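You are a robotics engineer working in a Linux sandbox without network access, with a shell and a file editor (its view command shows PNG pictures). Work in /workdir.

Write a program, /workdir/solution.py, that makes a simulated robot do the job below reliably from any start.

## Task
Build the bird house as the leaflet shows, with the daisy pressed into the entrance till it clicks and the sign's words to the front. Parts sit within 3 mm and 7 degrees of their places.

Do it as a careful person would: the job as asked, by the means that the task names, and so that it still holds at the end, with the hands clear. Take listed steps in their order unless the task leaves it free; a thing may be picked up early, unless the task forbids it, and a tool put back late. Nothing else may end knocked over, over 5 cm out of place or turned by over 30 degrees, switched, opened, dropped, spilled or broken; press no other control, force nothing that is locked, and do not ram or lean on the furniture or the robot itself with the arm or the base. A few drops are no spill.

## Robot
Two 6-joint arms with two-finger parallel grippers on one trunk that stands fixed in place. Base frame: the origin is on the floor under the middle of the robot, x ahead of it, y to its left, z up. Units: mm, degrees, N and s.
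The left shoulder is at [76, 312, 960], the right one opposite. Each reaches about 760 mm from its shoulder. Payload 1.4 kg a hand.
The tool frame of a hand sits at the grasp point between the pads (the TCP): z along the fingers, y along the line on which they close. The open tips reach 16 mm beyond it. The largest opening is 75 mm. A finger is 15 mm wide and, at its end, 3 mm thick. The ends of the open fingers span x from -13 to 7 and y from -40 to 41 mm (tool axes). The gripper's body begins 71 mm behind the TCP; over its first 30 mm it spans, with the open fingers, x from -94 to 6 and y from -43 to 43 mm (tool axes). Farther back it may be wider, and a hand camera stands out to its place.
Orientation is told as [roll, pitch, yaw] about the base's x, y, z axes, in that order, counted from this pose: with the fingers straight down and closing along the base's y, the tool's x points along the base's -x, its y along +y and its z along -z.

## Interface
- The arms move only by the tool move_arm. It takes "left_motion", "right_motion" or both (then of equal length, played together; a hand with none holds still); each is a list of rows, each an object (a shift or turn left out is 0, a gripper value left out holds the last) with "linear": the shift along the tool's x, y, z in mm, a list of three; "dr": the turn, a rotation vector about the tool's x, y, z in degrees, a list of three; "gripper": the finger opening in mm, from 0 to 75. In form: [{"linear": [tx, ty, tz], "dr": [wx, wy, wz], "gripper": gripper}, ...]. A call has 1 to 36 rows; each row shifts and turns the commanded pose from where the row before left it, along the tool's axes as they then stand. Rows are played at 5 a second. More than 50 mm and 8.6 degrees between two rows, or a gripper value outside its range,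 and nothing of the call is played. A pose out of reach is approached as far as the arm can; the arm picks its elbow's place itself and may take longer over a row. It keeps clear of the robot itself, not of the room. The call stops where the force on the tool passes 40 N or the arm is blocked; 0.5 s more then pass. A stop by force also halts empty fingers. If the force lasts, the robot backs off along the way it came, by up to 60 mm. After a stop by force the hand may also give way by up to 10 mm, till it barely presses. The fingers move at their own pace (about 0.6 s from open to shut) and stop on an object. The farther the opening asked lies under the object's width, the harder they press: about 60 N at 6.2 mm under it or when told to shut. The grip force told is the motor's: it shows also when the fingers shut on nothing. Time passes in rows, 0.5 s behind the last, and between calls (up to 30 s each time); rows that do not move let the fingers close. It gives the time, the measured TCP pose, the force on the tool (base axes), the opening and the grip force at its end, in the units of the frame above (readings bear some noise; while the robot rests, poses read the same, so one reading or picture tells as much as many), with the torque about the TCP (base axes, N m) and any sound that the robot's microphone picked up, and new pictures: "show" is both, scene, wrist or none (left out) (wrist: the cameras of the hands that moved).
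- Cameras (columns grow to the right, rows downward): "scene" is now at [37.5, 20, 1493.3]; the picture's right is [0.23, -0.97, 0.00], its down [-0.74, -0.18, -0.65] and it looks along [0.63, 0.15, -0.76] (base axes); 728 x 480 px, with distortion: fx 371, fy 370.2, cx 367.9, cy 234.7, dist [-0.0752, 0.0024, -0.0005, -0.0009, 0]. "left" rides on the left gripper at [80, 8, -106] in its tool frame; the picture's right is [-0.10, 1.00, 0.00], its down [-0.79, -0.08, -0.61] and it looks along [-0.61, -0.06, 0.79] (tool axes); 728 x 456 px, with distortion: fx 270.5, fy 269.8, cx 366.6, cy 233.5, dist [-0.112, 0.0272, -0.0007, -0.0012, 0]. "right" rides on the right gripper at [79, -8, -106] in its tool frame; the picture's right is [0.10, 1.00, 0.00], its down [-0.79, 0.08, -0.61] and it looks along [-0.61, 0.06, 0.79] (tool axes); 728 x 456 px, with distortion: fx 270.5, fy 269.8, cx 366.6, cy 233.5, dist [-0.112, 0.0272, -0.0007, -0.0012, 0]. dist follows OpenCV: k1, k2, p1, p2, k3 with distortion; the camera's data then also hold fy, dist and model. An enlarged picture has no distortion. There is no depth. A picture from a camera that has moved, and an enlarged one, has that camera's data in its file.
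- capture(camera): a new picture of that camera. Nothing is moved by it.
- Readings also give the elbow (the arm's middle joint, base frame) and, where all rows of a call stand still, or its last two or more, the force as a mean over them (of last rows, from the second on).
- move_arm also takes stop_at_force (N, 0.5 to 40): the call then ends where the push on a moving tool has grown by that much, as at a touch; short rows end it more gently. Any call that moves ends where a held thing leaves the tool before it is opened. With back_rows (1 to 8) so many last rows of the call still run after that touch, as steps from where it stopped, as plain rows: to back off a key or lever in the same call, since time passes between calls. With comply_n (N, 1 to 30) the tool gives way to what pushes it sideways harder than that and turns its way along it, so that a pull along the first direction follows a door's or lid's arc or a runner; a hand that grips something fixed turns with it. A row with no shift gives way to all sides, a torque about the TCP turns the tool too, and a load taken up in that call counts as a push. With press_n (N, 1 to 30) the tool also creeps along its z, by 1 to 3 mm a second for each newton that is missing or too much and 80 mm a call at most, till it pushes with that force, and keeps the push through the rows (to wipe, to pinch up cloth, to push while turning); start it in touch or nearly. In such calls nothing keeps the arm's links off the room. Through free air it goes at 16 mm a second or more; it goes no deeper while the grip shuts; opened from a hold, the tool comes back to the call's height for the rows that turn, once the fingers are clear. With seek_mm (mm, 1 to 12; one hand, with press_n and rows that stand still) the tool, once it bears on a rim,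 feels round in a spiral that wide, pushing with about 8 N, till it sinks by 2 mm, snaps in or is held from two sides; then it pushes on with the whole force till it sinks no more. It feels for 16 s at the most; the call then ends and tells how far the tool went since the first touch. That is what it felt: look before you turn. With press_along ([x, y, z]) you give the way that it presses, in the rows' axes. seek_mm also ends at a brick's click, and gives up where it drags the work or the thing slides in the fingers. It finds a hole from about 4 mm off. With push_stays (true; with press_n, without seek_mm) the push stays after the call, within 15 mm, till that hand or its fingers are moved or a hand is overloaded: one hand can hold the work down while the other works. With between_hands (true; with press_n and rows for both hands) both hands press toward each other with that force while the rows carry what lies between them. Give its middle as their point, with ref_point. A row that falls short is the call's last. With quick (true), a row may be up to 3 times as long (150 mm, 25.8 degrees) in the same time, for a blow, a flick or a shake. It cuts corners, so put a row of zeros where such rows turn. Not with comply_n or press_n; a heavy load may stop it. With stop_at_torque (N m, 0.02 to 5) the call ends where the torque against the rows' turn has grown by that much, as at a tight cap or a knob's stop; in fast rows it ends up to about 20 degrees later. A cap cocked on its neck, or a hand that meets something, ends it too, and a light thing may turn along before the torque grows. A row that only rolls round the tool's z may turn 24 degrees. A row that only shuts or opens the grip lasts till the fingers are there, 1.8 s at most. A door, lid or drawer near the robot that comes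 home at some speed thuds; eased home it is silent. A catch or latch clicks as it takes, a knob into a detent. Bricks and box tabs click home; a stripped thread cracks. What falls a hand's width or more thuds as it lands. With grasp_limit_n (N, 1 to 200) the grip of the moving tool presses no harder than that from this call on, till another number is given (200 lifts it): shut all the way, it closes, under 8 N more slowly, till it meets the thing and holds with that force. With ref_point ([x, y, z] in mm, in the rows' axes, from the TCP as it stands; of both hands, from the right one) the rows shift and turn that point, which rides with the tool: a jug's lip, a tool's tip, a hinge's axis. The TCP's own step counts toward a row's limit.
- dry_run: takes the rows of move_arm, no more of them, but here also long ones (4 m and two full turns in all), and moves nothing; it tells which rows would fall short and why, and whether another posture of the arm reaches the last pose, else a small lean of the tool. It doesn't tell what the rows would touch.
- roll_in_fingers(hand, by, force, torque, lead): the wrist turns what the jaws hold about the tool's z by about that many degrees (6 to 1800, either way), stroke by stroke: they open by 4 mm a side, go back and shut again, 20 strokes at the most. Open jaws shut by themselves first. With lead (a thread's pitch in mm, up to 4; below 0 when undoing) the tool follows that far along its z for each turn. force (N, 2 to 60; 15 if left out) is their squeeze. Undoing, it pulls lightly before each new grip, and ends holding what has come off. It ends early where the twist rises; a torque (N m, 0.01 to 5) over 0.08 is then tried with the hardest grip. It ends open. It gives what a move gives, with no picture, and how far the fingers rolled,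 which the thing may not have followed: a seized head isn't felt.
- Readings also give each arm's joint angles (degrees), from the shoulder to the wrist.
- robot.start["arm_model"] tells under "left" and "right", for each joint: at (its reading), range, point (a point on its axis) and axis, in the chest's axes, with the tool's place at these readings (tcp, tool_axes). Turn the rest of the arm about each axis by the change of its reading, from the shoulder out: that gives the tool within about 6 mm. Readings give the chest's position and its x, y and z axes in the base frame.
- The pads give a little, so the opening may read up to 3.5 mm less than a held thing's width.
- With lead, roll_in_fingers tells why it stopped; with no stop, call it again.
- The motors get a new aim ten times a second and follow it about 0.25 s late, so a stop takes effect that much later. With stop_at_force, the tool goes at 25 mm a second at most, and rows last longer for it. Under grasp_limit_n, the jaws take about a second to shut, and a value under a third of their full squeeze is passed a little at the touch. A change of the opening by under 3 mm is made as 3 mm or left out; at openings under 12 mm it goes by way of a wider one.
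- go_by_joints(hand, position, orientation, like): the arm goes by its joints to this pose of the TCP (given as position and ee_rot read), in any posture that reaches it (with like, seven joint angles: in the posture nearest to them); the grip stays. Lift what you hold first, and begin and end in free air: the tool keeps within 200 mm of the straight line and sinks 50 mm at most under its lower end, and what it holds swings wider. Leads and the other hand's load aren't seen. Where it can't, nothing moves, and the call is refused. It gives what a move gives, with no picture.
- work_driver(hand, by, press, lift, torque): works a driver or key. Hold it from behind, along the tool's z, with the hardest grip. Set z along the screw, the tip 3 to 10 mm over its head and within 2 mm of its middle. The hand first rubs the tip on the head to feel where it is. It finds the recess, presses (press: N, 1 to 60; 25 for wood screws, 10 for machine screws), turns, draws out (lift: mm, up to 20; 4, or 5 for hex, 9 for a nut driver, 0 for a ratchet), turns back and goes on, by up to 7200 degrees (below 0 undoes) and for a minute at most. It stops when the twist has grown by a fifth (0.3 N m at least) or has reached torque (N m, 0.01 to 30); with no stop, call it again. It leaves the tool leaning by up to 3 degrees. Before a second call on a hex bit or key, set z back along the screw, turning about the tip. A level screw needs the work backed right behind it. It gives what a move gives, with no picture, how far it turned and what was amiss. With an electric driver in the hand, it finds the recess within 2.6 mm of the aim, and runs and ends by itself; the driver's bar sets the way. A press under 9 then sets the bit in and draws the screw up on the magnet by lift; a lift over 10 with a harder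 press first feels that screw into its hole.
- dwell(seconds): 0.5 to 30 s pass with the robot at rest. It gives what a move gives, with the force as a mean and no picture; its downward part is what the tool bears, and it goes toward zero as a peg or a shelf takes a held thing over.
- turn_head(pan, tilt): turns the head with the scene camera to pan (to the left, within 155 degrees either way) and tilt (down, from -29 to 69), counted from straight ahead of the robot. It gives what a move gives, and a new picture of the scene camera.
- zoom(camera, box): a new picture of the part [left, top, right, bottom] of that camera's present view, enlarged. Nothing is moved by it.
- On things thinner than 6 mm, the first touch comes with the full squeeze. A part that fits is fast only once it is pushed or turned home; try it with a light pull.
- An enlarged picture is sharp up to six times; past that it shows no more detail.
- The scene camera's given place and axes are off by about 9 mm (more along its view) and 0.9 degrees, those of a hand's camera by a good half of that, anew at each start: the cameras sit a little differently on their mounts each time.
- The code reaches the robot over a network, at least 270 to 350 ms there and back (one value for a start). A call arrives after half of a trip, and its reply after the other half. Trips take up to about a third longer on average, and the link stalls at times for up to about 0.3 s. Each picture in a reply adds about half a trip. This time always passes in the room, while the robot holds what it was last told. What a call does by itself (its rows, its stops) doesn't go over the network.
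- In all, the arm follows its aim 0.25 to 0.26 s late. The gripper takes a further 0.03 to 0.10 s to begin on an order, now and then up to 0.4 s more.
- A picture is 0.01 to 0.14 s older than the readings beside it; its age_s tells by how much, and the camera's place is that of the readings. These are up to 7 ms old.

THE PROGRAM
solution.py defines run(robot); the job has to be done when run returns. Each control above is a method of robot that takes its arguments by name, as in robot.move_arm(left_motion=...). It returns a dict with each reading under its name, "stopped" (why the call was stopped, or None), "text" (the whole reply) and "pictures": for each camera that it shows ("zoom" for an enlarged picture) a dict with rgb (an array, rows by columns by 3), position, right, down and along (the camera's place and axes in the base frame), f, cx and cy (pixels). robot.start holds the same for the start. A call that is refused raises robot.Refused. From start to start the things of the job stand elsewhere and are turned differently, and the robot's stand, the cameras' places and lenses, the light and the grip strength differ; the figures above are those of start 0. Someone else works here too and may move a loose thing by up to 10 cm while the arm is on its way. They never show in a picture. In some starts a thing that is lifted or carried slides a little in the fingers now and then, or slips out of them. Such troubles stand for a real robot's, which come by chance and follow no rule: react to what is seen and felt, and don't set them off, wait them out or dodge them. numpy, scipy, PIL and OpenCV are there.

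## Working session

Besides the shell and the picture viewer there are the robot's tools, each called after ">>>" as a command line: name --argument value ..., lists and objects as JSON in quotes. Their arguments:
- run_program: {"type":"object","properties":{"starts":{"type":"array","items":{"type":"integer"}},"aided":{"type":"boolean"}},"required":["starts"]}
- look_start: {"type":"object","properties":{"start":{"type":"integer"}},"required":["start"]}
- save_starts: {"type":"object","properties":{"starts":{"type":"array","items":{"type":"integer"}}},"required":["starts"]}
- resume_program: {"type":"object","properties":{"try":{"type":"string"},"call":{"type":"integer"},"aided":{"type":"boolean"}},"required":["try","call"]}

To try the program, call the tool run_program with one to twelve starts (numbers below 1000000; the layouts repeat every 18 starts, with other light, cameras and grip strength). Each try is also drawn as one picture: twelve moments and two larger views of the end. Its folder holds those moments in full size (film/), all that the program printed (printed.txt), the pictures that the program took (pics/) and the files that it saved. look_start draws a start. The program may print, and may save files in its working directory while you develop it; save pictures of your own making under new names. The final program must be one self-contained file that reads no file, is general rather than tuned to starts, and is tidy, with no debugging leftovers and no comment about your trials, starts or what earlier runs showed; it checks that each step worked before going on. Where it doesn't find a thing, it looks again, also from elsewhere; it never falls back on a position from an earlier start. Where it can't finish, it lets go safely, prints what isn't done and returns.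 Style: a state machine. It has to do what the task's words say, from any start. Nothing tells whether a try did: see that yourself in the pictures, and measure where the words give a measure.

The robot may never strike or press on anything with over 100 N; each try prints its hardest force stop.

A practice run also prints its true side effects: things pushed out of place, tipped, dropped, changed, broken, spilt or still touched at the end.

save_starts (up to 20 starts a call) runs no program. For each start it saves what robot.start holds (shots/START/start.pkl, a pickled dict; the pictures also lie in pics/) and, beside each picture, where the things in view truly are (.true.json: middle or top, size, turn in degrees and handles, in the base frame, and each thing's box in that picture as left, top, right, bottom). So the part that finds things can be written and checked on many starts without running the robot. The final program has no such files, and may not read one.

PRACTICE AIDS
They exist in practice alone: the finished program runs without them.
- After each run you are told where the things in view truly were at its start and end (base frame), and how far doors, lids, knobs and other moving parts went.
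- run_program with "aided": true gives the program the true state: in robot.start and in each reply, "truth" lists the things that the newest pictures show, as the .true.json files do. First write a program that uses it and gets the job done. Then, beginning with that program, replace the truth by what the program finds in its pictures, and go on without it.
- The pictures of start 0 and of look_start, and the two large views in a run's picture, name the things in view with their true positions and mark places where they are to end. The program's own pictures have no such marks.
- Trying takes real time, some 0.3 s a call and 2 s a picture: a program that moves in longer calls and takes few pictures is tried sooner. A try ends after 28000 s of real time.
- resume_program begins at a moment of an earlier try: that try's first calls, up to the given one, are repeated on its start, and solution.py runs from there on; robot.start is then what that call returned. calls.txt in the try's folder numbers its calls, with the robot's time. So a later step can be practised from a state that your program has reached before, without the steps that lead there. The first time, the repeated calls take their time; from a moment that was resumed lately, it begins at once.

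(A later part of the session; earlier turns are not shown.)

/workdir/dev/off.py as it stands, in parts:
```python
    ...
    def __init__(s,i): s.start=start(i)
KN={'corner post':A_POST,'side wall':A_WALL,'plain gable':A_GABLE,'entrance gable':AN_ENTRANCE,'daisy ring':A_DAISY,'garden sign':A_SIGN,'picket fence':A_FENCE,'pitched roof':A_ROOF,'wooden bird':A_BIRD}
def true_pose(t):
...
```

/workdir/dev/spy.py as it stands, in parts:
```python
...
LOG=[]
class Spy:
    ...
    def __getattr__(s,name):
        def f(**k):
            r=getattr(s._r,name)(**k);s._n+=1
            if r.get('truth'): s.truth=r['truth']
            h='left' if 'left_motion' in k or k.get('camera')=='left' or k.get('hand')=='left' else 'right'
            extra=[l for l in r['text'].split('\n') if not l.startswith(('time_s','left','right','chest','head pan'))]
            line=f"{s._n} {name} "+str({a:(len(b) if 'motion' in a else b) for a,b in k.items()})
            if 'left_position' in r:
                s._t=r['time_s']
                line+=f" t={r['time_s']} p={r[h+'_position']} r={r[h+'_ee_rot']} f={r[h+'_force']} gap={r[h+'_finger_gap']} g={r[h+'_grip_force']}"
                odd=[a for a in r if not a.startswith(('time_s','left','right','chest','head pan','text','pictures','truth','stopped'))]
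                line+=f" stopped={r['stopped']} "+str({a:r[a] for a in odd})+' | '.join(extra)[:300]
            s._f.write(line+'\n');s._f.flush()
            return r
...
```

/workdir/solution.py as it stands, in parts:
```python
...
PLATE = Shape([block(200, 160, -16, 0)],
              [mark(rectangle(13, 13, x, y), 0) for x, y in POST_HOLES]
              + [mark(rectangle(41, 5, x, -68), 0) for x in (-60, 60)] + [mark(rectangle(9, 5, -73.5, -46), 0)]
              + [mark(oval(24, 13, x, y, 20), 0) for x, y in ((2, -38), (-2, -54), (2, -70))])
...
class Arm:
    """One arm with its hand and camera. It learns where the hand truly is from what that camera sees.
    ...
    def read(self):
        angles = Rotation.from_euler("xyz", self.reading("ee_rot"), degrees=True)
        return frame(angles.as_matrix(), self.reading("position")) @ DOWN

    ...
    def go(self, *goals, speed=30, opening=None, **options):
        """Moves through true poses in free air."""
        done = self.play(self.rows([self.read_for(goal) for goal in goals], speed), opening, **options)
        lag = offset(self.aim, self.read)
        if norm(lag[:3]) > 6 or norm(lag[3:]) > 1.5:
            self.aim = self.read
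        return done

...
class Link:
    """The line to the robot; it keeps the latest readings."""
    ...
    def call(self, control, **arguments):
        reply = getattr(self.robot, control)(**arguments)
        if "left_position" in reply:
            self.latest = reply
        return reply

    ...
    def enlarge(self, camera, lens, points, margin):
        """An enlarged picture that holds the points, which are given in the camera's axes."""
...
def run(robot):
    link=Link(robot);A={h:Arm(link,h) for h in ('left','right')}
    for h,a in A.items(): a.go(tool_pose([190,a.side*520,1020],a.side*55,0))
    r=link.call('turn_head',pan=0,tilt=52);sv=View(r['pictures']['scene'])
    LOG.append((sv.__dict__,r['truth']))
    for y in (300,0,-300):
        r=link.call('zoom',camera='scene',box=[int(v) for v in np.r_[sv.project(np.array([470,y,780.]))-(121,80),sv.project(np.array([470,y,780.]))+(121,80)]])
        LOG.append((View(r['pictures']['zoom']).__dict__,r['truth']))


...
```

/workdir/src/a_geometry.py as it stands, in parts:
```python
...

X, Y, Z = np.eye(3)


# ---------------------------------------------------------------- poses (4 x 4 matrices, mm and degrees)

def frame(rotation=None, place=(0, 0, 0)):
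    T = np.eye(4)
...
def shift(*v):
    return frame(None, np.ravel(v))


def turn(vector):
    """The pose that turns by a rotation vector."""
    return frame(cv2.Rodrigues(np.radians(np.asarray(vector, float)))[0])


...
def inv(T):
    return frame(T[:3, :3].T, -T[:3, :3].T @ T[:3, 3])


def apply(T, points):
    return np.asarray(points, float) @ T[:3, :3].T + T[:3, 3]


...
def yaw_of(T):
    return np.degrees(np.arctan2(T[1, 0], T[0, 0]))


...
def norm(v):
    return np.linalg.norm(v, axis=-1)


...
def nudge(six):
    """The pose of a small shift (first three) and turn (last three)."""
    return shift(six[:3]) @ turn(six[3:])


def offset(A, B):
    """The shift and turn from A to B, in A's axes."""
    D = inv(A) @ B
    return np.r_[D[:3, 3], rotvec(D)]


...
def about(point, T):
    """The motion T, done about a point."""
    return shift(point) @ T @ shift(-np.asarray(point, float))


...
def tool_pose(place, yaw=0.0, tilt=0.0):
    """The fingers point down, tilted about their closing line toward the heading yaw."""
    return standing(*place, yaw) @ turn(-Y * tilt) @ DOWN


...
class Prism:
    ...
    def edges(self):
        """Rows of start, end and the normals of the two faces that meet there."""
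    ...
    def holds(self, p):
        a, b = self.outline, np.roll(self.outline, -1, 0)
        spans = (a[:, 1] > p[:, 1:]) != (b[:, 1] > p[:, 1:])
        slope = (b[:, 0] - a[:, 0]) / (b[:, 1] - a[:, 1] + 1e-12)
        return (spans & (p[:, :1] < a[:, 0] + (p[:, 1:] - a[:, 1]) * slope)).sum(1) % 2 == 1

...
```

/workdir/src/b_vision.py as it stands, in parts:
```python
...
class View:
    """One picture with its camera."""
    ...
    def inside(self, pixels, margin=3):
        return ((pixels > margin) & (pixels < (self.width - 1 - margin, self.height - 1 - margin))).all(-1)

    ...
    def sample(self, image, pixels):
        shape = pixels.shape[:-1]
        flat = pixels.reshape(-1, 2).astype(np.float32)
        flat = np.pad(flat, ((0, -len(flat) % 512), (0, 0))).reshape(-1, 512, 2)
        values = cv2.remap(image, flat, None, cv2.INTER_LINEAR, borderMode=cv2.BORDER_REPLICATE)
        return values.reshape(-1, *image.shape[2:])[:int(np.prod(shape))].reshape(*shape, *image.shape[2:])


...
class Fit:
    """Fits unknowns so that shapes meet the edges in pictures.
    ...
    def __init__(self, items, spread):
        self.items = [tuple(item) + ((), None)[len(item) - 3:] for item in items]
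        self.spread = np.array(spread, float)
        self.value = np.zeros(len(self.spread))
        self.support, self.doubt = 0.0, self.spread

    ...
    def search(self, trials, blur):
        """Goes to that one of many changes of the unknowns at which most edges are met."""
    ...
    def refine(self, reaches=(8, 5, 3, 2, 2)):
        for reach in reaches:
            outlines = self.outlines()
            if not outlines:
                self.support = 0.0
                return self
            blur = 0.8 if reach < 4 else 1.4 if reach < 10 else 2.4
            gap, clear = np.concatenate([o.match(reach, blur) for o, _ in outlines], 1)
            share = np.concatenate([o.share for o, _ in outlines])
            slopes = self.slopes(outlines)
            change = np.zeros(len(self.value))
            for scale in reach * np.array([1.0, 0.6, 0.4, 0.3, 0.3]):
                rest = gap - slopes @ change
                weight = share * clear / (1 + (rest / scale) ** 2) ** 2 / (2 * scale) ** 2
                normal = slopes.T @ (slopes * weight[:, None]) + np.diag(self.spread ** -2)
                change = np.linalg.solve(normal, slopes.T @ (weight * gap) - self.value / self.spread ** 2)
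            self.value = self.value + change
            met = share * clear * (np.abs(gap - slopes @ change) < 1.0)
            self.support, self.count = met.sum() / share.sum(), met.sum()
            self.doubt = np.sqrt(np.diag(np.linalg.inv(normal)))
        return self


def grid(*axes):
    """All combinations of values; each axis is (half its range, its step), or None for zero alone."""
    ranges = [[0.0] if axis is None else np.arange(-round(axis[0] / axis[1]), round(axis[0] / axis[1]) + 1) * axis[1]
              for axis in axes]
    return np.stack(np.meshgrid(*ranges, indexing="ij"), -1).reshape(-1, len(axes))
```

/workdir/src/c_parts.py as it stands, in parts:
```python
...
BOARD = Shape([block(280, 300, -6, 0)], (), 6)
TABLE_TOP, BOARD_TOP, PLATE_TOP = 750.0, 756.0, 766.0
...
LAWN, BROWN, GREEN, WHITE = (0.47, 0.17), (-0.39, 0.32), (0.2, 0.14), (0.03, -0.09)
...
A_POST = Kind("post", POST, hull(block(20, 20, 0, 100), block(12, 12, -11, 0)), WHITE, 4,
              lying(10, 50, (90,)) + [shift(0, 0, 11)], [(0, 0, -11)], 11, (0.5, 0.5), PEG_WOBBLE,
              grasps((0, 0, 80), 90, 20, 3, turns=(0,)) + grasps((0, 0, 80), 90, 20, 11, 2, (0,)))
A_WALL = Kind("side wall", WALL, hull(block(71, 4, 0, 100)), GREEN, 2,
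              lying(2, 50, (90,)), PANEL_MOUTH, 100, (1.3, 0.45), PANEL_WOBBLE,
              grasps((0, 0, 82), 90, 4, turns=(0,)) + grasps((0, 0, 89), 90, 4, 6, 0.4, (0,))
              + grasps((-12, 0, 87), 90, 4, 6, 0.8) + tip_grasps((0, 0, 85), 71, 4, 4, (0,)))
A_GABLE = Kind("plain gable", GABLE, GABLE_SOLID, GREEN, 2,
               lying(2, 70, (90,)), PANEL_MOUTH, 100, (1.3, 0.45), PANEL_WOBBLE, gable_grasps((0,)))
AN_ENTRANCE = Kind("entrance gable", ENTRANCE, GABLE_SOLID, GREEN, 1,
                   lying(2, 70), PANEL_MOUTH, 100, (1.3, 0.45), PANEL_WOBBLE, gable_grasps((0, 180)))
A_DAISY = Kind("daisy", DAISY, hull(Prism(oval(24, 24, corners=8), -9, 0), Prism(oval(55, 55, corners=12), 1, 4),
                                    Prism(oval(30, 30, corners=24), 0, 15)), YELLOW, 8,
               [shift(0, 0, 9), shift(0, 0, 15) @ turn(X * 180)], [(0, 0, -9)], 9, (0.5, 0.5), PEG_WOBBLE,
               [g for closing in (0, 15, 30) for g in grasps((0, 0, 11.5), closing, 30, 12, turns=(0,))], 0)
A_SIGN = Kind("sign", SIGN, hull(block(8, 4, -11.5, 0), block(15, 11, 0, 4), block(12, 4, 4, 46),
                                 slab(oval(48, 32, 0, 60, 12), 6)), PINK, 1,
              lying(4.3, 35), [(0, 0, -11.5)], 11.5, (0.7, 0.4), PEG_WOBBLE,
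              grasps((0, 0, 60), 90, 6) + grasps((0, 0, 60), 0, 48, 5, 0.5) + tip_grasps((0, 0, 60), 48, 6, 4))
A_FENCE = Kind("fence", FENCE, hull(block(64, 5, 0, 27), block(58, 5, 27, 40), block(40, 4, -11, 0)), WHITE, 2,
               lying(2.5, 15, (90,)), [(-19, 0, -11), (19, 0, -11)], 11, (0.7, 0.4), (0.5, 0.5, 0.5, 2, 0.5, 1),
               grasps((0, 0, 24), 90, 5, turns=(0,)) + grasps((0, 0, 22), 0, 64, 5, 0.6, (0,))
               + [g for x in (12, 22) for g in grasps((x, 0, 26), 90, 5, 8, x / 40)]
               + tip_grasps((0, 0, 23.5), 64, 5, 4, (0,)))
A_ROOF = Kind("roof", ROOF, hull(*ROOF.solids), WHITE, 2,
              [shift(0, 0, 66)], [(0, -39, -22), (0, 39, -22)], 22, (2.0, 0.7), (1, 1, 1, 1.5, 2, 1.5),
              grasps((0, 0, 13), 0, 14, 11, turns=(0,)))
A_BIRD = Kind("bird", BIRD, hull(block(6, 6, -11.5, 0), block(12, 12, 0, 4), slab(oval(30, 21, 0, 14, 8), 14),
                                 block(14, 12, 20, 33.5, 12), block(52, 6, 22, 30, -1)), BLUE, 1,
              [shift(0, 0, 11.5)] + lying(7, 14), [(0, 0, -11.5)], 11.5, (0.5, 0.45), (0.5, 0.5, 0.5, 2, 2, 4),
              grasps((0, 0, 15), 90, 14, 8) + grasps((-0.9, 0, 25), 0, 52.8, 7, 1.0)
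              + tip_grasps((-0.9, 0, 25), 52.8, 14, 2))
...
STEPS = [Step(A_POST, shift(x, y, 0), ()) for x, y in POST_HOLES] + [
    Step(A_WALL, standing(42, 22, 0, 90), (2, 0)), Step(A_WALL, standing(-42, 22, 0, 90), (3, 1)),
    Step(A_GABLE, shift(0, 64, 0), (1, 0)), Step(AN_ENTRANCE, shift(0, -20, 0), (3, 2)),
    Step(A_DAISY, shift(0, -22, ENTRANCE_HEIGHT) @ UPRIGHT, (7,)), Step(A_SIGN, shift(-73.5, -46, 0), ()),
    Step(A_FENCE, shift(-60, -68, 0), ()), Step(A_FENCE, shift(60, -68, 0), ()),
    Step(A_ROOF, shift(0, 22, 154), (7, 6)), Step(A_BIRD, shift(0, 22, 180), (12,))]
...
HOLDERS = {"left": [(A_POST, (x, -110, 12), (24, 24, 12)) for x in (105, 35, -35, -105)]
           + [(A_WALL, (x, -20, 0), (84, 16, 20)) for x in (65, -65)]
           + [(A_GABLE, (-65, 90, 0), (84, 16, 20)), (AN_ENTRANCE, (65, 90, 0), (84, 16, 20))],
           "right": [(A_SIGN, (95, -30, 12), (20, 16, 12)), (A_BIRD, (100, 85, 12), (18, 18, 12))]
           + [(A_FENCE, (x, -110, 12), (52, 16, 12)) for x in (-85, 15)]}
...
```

View /workdir/dev/v.png

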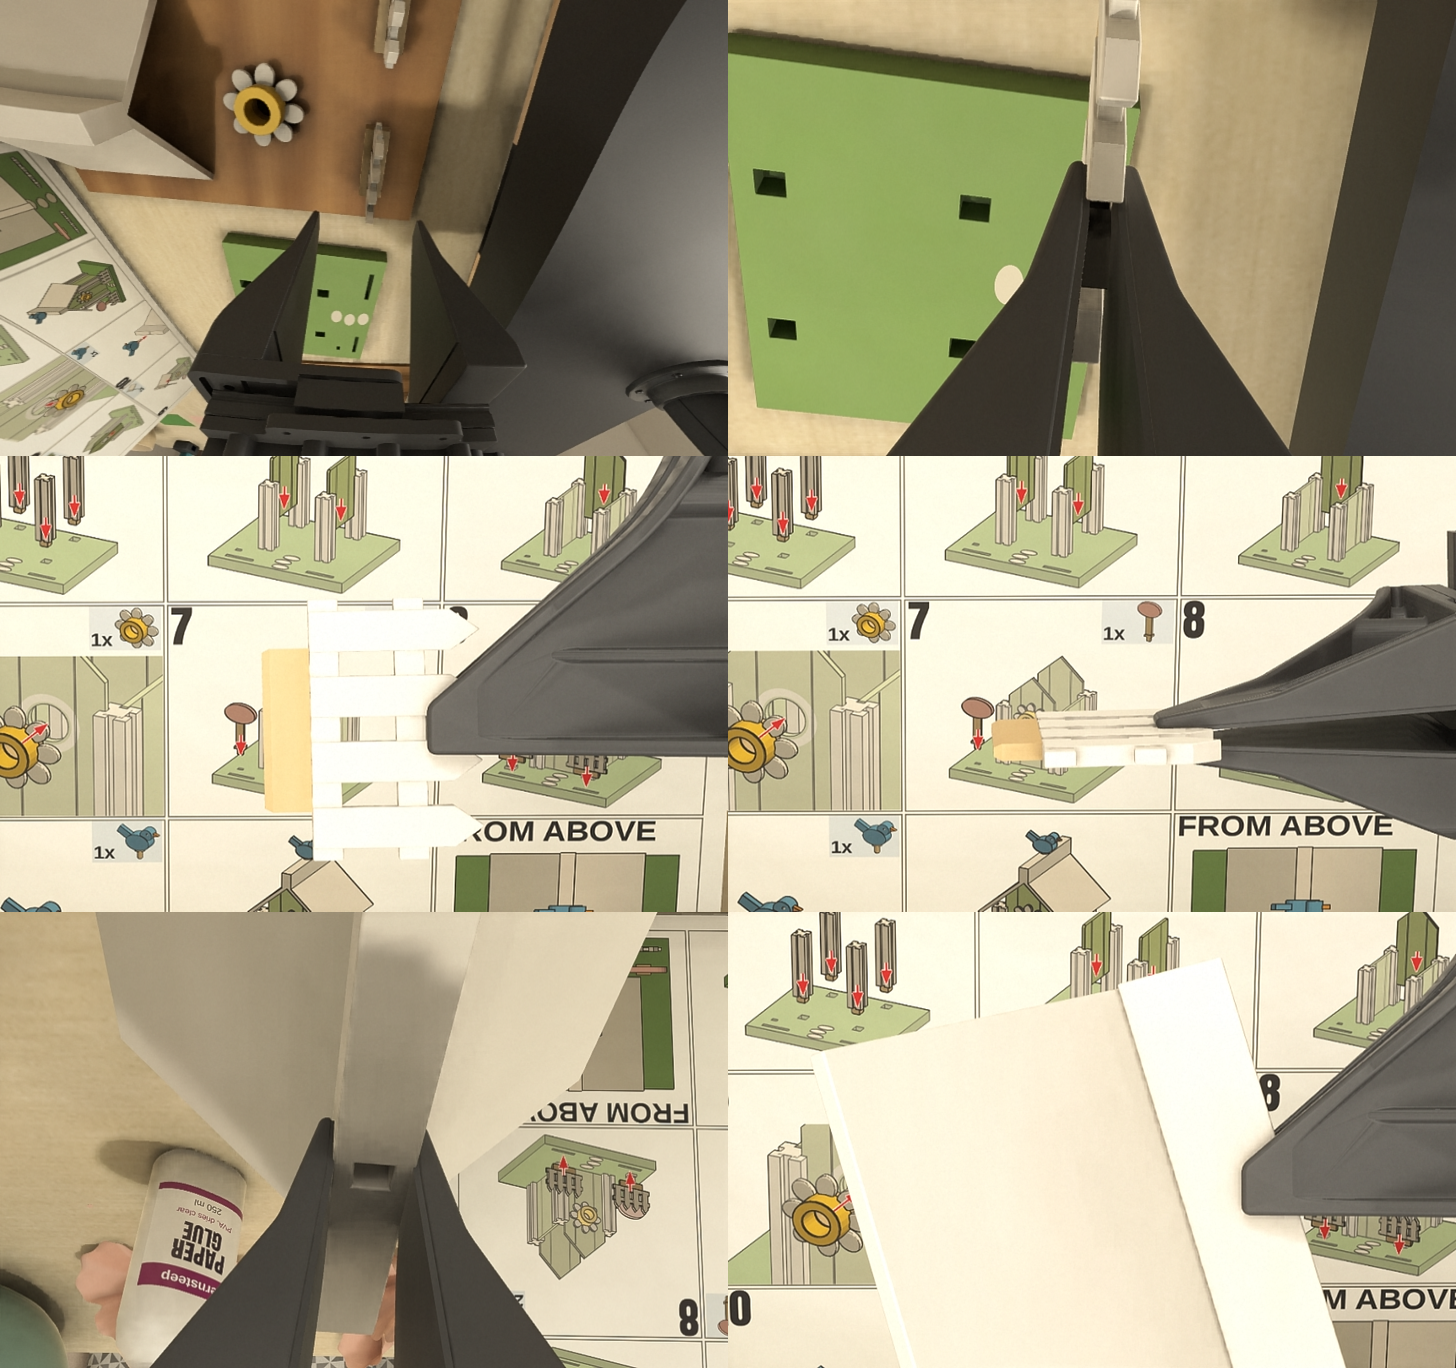

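```bash
cd /workdir; cat >> src/b_vision.py <<'E'


Sighting = collections.namedtuple("Sighting", "pose support count")


def locate(views, shape, pose, spread, span=None, cover=(), axes=None):
    """Fits a shape near a pose. It shifts and turns in the given axes, or else about its middle.

    The span is the grid that is searched in the first view; further views add detail.
    """
    axes = shift(apply(pose, shape.middle)) if axes is None else axes
    local = inv(axes) @ pose
    items = [(view, shape, lambda v: axes @ nudge(v) @ local, cover) for view in views]
    fit = Fit(items[:1], spread)
    if span:
        fit.search(grid(*span), 2.0).refine((10, 7))
    fit.refine((5, 3, 2))
    fit.items = Fit(items, spread).items
    fit.refine((5, 3, 2) if len(views) > 1 else (2,))
    return Sighting(axes @ nudge(fit.value) @ local, fit.support, fit.count)


def flat_span(reach, step, swing, turn_step):
    return (reach, step), (reach, step), None, None, None, (swing, turn_step)
E
sed -i 's/self.support, self.doubt = 0.0, self.spread/self.support, self.count = 0.0, 0.0/; /self.doubt = np.sqrt/d; s/                self.support = 0.0$/                self.support, self.count = 0.0, 0.0/' src/b_vision.py
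cat > src/f_scene.py <<'E'


# ---------------------------------------------------------------- what stands where

MAP_STEP, MAP_LEVEL = 3.0, 753.0
MAP_CORNER = np.array([130.0, -720.0])
MAP = np.stack(np.meshgrid(np.arange(MAP_CORNER[0], 860, MAP_STEP), np.arange(MAP_CORNER[1], 720, MAP_STEP),
                           [MAP_LEVEL]), -1)[:, :, 0]
BASES = {"plate": PLATE, **BOARDS}
SURE = 0.6


class Chart:
    """A view laid flat on the table, in which things are looked for by their colour and size."""

    def __init__(self, view):
        self.eye = view.pose[:3, 3]
        points = apply(inv(view.pose), MAP)
        pixels = view.pixels(points)
        self.shown = view.inside(pixels) & (points[..., 2] > 0.5 * norm(points))
        self.tones = view.sample(view.tones(0.8), pixels)
        tones = self.tones[self.shown]
        self.table = np.median(tones[tones[:, 0] >= np.median(tones[:, 0])], 0)

    def likeness(self, colour):
        away = norm(self.tones[..., 1:] - self.table[1:] - colour) / (0.04 + 0.4 * norm(colour))
        return np.float32(np.exp(-away ** 2) * self.shown)

    def changes(self, other):
        return np.float32(np.clip(norm(cv2.GaussianBlur(self.tones - other.tones, (0, 0), 0.8)) / 0.05 - 1, 0, 1))

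    def outlines(self, shape, pose):
        """The chart's polygons that a shape covers."""
        found = []
        for solid in shape.solids:
            rays = apply(pose, solid.edges()[:, 0]) - self.eye
            flat = self.eye[:2] + rays[:, :2] * ((MAP_LEVEL - self.eye[2]) / np.minimum(rays[:, 2:], -20))
            found.append(cv2.convexHull(np.float32((flat - MAP_CORNER) / MAP_STEP))[:, 0])
        return found

    def mask(self, things, size=MAP.shape[:2], corner=0):
        mask = np.zeros(size, np.float32)
        for shape, pose in things:
            for outline in self.outlines(shape, pose):
                cv2.fillConvexPoly(mask, np.int32((outline - corner) * 16), 1.0, shift=4)
        return mask

    def likely(self, likeness, shape, poses, places=4):
        """Shifts each pose to where its shape covers most of the likeness. Gives the best ones, place by place."""
        found = []
        for pose in poses:
            points = np.concatenate(self.outlines(shape, pose))
            corner = np.floor(points.min(0)) - 5
            stamp = self.mask([(shape, pose)], np.int32(points.max(0) - corner + 6)[::-1], corner)
            rim = cv2.dilate(stamp, np.ones((7, 7))) - stamp
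            scores = cv2.filter2D(likeness, -1, stamp / stamp.sum() - 0.7 * rim / rim.sum(), anchor=(0, 0),
                                  borderType=cv2.BORDER_CONSTANT)
            scale = MAP_STEP * (self.eye[2] - apply(pose, shape.middle)[2]) / (self.eye[2] - MAP_LEVEL)
            for _ in range(places):
                _, score, _, cell = cv2.minMaxLoc(scores)
                cv2.circle(scores, cell, 15, -1.0, -1)
                found.append((score, shift(*(cell - corner) * scale, 0) @ pose))
        groups = []
        for score, pose in sorted(found, key=lambda pair: -pair[0]):
            near = [g for g in groups if norm(apply(g[0], shape.middle) - apply(pose, shape.middle)) < 40]
            if near:
                near[0].append(pose)
            elif score > 0.08 and len(groups) < places:
                groups.append([pose])
        return groups


class Part:
    """A part of the kit. Once built in, it has a step of the leaflet and a seat on the plate."""

    def __init__(self, kind):
        self.kind, self.pose, self.step, self.seat = kind, None, None, None
        self.held, self.last = False, None


Place = collections.namedtuple("Place", "base slot guides sink step")


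class Scene:
    """The plate, the boards and the parts, as the head's camera shows them."""

    def __init__(self, link):
        self.link, self.bases, self.parts = link, {}, [Part(step.kind) for step in STEPS]
        self.mounting, self.view, self.chart = np.eye(4), None, None

    @property
    def middle(self):
        return (self.bases["left"][:3, 3] + self.bases["right"][:3, 3]) / 2

    def built(self, step):
        return next((part for part in self.parts if part.step == step), None)

    def pose_of(self, part, plate=None):
        return part.pose if part.step is None else (self.bases["plate"] if plate is None else plate) @ part.seat

    def standing(self, *but):
        return [part for part in self.parts if part not in but and not part.held and self.pose_of(part) is not None]

    def cover(self, *but, plate=None):
        """What may hide things from a camera."""
        return ([(part.kind.shape, self.pose_of(part, plate)) for part in self.standing(*but)]
                + [(BASES[name], plate if name == "plate" and plate is not None else pose)
                   for name, pose in self.bases.items() if name not in but])

    def obstacles(self, *but):
        return (SURROUNDINGS + [(SCENERY, shift(*self.middle[:2], 0))]
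                + [(BASES[name], pose) for name, pose in self.bases.items() if name not in but]
                + [(part.kind.solid, self.pose_of(part)) for part in self.standing(*but)])

    def ground(self, point):
        """The height of the top that lies under a point."""
        return max([TABLE_TOP] + [pose[2, 3] for name, pose in self.bases.items()
                                  if BASES[name].solids[0].holds(apply(inv(pose), [point])[:, :2])[0]])

    def close_view(self, shape, pose, margin=10):
        view = self.link.enlarge("scene", self.view, apply(inv(self.view.pose) @ pose, shape.points), margin)
        view.pose = self.view.pose
        return view

    def look(self, pan=0.0):
        self.view = View(self.link.call("turn_head", pan=pan, tilt=52)["pictures"]["scene"])
        self.view.pose = self.view.pose @ self.mounting

    def survey(self):
        """Brings all places up to date; the arms have to be out of the way."""
        first, before = not self.bases, self.chart
        self.look()
        self.find_bases(Chart(self.view), 8.0 if first else 0.3)
        if first:
            self.level()
        self.chart = Chart(self.view)
        changes = None if first or before is None else self.chart.changes(before)
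        for part in self.standing():
            if part.step is None and changes is not None:
                mask = self.chart.mask([(part.kind.solid, part.pose)])
                if (changes * mask).sum() > 0.1 * mask.sum():
                    self.confirm(part)
        self.find_in_holders()
        for part in self.parts:
            if self.pose_of(part) is None and not part.held:
                self.hunt(part, self.chart, changes, self.close_view)

    def find_bases(self, chart, height_spread):
        spread = (8, 8, height_spread, height_spread / 6, height_spread / 6, 5)
        for name in BASES:
            shape, cover = BASES[name], [(p.kind.shape, self.pose_of(p)) for p in self.standing()]
            for guesses in self.base_guesses(chart, name):
                view = self.close_view(shape, guesses[0], 20) if name == "plate" else self.view
                best = max((locate([view], shape, guess, spread, flat_span(12, 1.5, 6, 1.5), cover)
                            for guess in guesses), key=lambda seen: seen.support)
                if best.support > SURE:
                    self.bases[name] = standing(*best.pose[:2, 3], guesses[0][2, 3], yaw_of(best.pose))
                    break
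            else:
                raise Trouble(f"the {name if name == 'plate' else name + ' board'} is not to be seen")

    def base_guesses(self, chart, name):
        if name in self.bases:
            yield [self.bases[name]]
        if name == "plate":
            poses = [standing(450, 0, PLATE_TOP, yaw) for yaw in range(0, 180, 6)]
            for group in chart.likely(chart.likeness(LAWN), PLATE, poses, 2):
                yield [group[0], group[0] @ turn(Z * 180)]
        else:
            side = 1 if name == "left" else -1
            likeness = chart.likeness(BROWN) * np.float32(side * (MAP[..., 1] - self.bases["plate"][1, 3]) > 0)
            poses = [standing(450, 300 * side, BOARD_TOP, yaw) for yaw in range(-120, -59, 3)]
            for group in chart.likely(likeness, BOARD, poses, 2):
                yield group[:1]

    def level(self):
        """Corrects the camera's height and lean, so that the plate and the boards lie on the table."""
        names = list(self.bases)
        views = [self.close_view(BASES[name], self.bases[name]) for name in names]

        def tilted(v):
            return about(self.middle, nudge(np.r_[0, 0, v[:3], 0]))

        def moved(v, k):
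            return self.bases[names[k]] @ standing(v[3 + 3 * k], v[4 + 3 * k], 0, v[5 + 3 * k])

        items = [(view, BASES[name], lambda v, k=k: tilted(v) @ moved(v, k))
                 for k, name in enumerate(names) for view in (self.view, views[k])]
        fit = Fit(items[::2], [10, 1, 1] + [10, 10, 2] * 3).refine((10, 7, 5, 3))
        fit.items = Fit(items, fit.spread).items
        fit.refine((5, 3, 2, 2))
        pose = inv(tilted(fit.value)) @ self.view.pose
        self.bases = {name: moved(fit.value, k) for k, name in enumerate(names)}
        self.mounting, self.view.pose = self.mounting @ inv(self.view.pose) @ pose, pose

    def sight(self, part, view, pose, lean=0.5):
        seen = locate([view], part.kind.shape, pose, (5, 5, lean + 0.5, lean, lean, 8), flat_span(8, 0.7, 12, 3),
                      self.cover(part))
        return seen if seen.count > 15 else seen._replace(support=0.0)

    def confirm(self, part):
        seen = self.sight(part, self.close_view(part.kind.shape, part.pose), part.pose)
        part.last, part.pose = part.pose, seen.pose if seen.support > SURE else None

    def holders(self, kind):
        """The places of a kind's holders in which no part is known to be."""
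        return [Place(side, shift(place), (), size[2] if kind.sink > 50 else kind.sink, None)
                for side in BOARDS for other, place, size in HOLDERS[side] if other is kind
                and all(norm(apply(self.bases[side], place) - self.pose_of(p)[:3, 3]) > 10 for p in self.standing())]

    def find_in_holders(self):
        guessed = []
        for part in self.parts:
            if self.pose_of(part) is None and not part.held:
                for place in self.holders(part.kind)[:1]:
                    part.pose = self.bases[place.base] @ place.slot
                    guessed.append(part)
        for part in guessed:
            view, sightings = self.close_view(part.kind.shape, part.pose), []
            for yaw in (0, 180, 90, -90)[:4 if part.kind is A_BIRD else 1]:
                sightings.append(self.sight(part, view, part.pose @ turn(Z * yaw)))
            best = max(sightings, key=lambda seen: seen.support)
            part.pose = best.pose if best.support > SURE else None

    def hunt(self, part, chart, changes, close_view):
        """Looks for a part everywhere, in all the ways in which it can lie."""
        kind = part.kind
        side = "left" if any(holder[0] is kind for holder in HOLDERS["left"]) else "right"
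        near = self.bases[side][:2, 3] if part.last is None else part.last[:2, 3]
        poses = [standing(*near, MAP_LEVEL, yaw) @ rest for rest in kind.rests
                 for yaw in range(0, 360 // len(kind.twins) if abs(rest[2, 2]) > 0.9 else 360, 15)]
        free = 1 - chart.mask([(p.kind.solid, self.pose_of(p)) for p in self.standing()])
        likeness = chart.likeness(kind.colour) * free
        for likeness in ([] if changes is None else [(likeness + 0.3 * free) * changes]) + [likeness]:
            for group in chart.likely(likeness, kind.solid, poses):
                middle = apply(group[0], kind.shape.middle)
                lift = self.ground(middle) - MAP_LEVEL
                raised = shift((chart.eye - middle) * lift / (chart.eye - middle)[2])
                view = close_view(kind.shape, raised @ group[0], 14)
                best = max((self.sight(part, view, raised @ pose, 2) for pose in group[:12]),
                           key=lambda seen: seen.support)
                if best.support > SURE:
                    part.pose = best.pose
                    return
E
python - <<'E'
s=open('/workdir/src/a_geometry.py').read()
s=s.replace('''X, Y, Z = np.eye(3)
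''','''X, Y, Z = np.eye(3)


class Trouble(Exception):
    """Something is not as it should be; the job goes on from a new look at the table."""
''')
open('/workdir/src/a_geometry.py','w').write(s)
E
cat > dev/ex5.py <<'E'

def run(robot):
    link=Link(robot);A={h:Arm(link,h) for h in ('left','right')}
    for h,a in A.items(): a.go(tool_pose([190,a.side*520,1020],a.side*55,0))
    sc=Scene(link);t=time.process_time();sc.survey();print('cpu',time.process_time()-t)
    report(sc)
E
cat > dev/probe.py <<'E'

KN={'corner post':A_POST,'side wall':A_WALL,'plain gable':A_GABLE,'entrance gable':AN_ENTRANCE,'daisy ring':A_DAISY,'garden sign':A_SIGN,'picket fence':A_FENCE,'pitched roof':A_ROOF,'wooden bird':A_BIRD}
NAMES={id(k.shape):k.name for k in KN.values()};NAMES.update({id(v):k for k,v in BASES.items()})
_locate=locate
_vis=open('vision.txt','w')
def locate(views,shape,pose,spread,span=None,cover=(),axes=None):
    s=_locate(views,shape,pose,spread,span,cover,axes)
    _vis.write(f"{SPY._n} {NAMES.get(id(shape))} sup={s.support:.2f} n={s.count:.0f} d={offset(pose,s.pose)} at={s.pose[:3,3].round(1)} yaw={yaw_of(s.pose):.1f} up={s.pose[2,2]:.2f}\n");_vis.flush()
    LOG.append((SPY._n,NAMES.get(id(shape)),[(getattr(v,'call',None),v.pose) for v in views],pose,s.pose,s.support))
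    return s
_vinit=View.__init__
def _vi(self,picture): _vinit(self,picture);self.call=SPY._n
View.__init__=_vi
def report(sc):
    print('bases',{k:(v[:2,3].round(1).tolist(),round(float(yaw_of(v)),1)) for k,v in sc.bases.items()})
    for p in sc.parts:
        T=sc.pose_of(p)
        print('  ',p.kind.name,p.step,None if T is None else (apply(T,p.kind.shape.middle).round(1),round(float(yaw_of(T)),1),round(float(np.degrees(np.arccos(min(1,T[2,2])))),1)))
E
cat > mk.sh <<'E'
#!/bin/bash
# dev build: sources + optional experiment files + probes
cd /workdir; cat src/*.py dev/probe.py "$@" dev/spy.py > solution.py; python -m py_compile solution.py
E
chmod +x mk.sh; ./mk.sh dev/ex5.py
```

```text
(no output)
```

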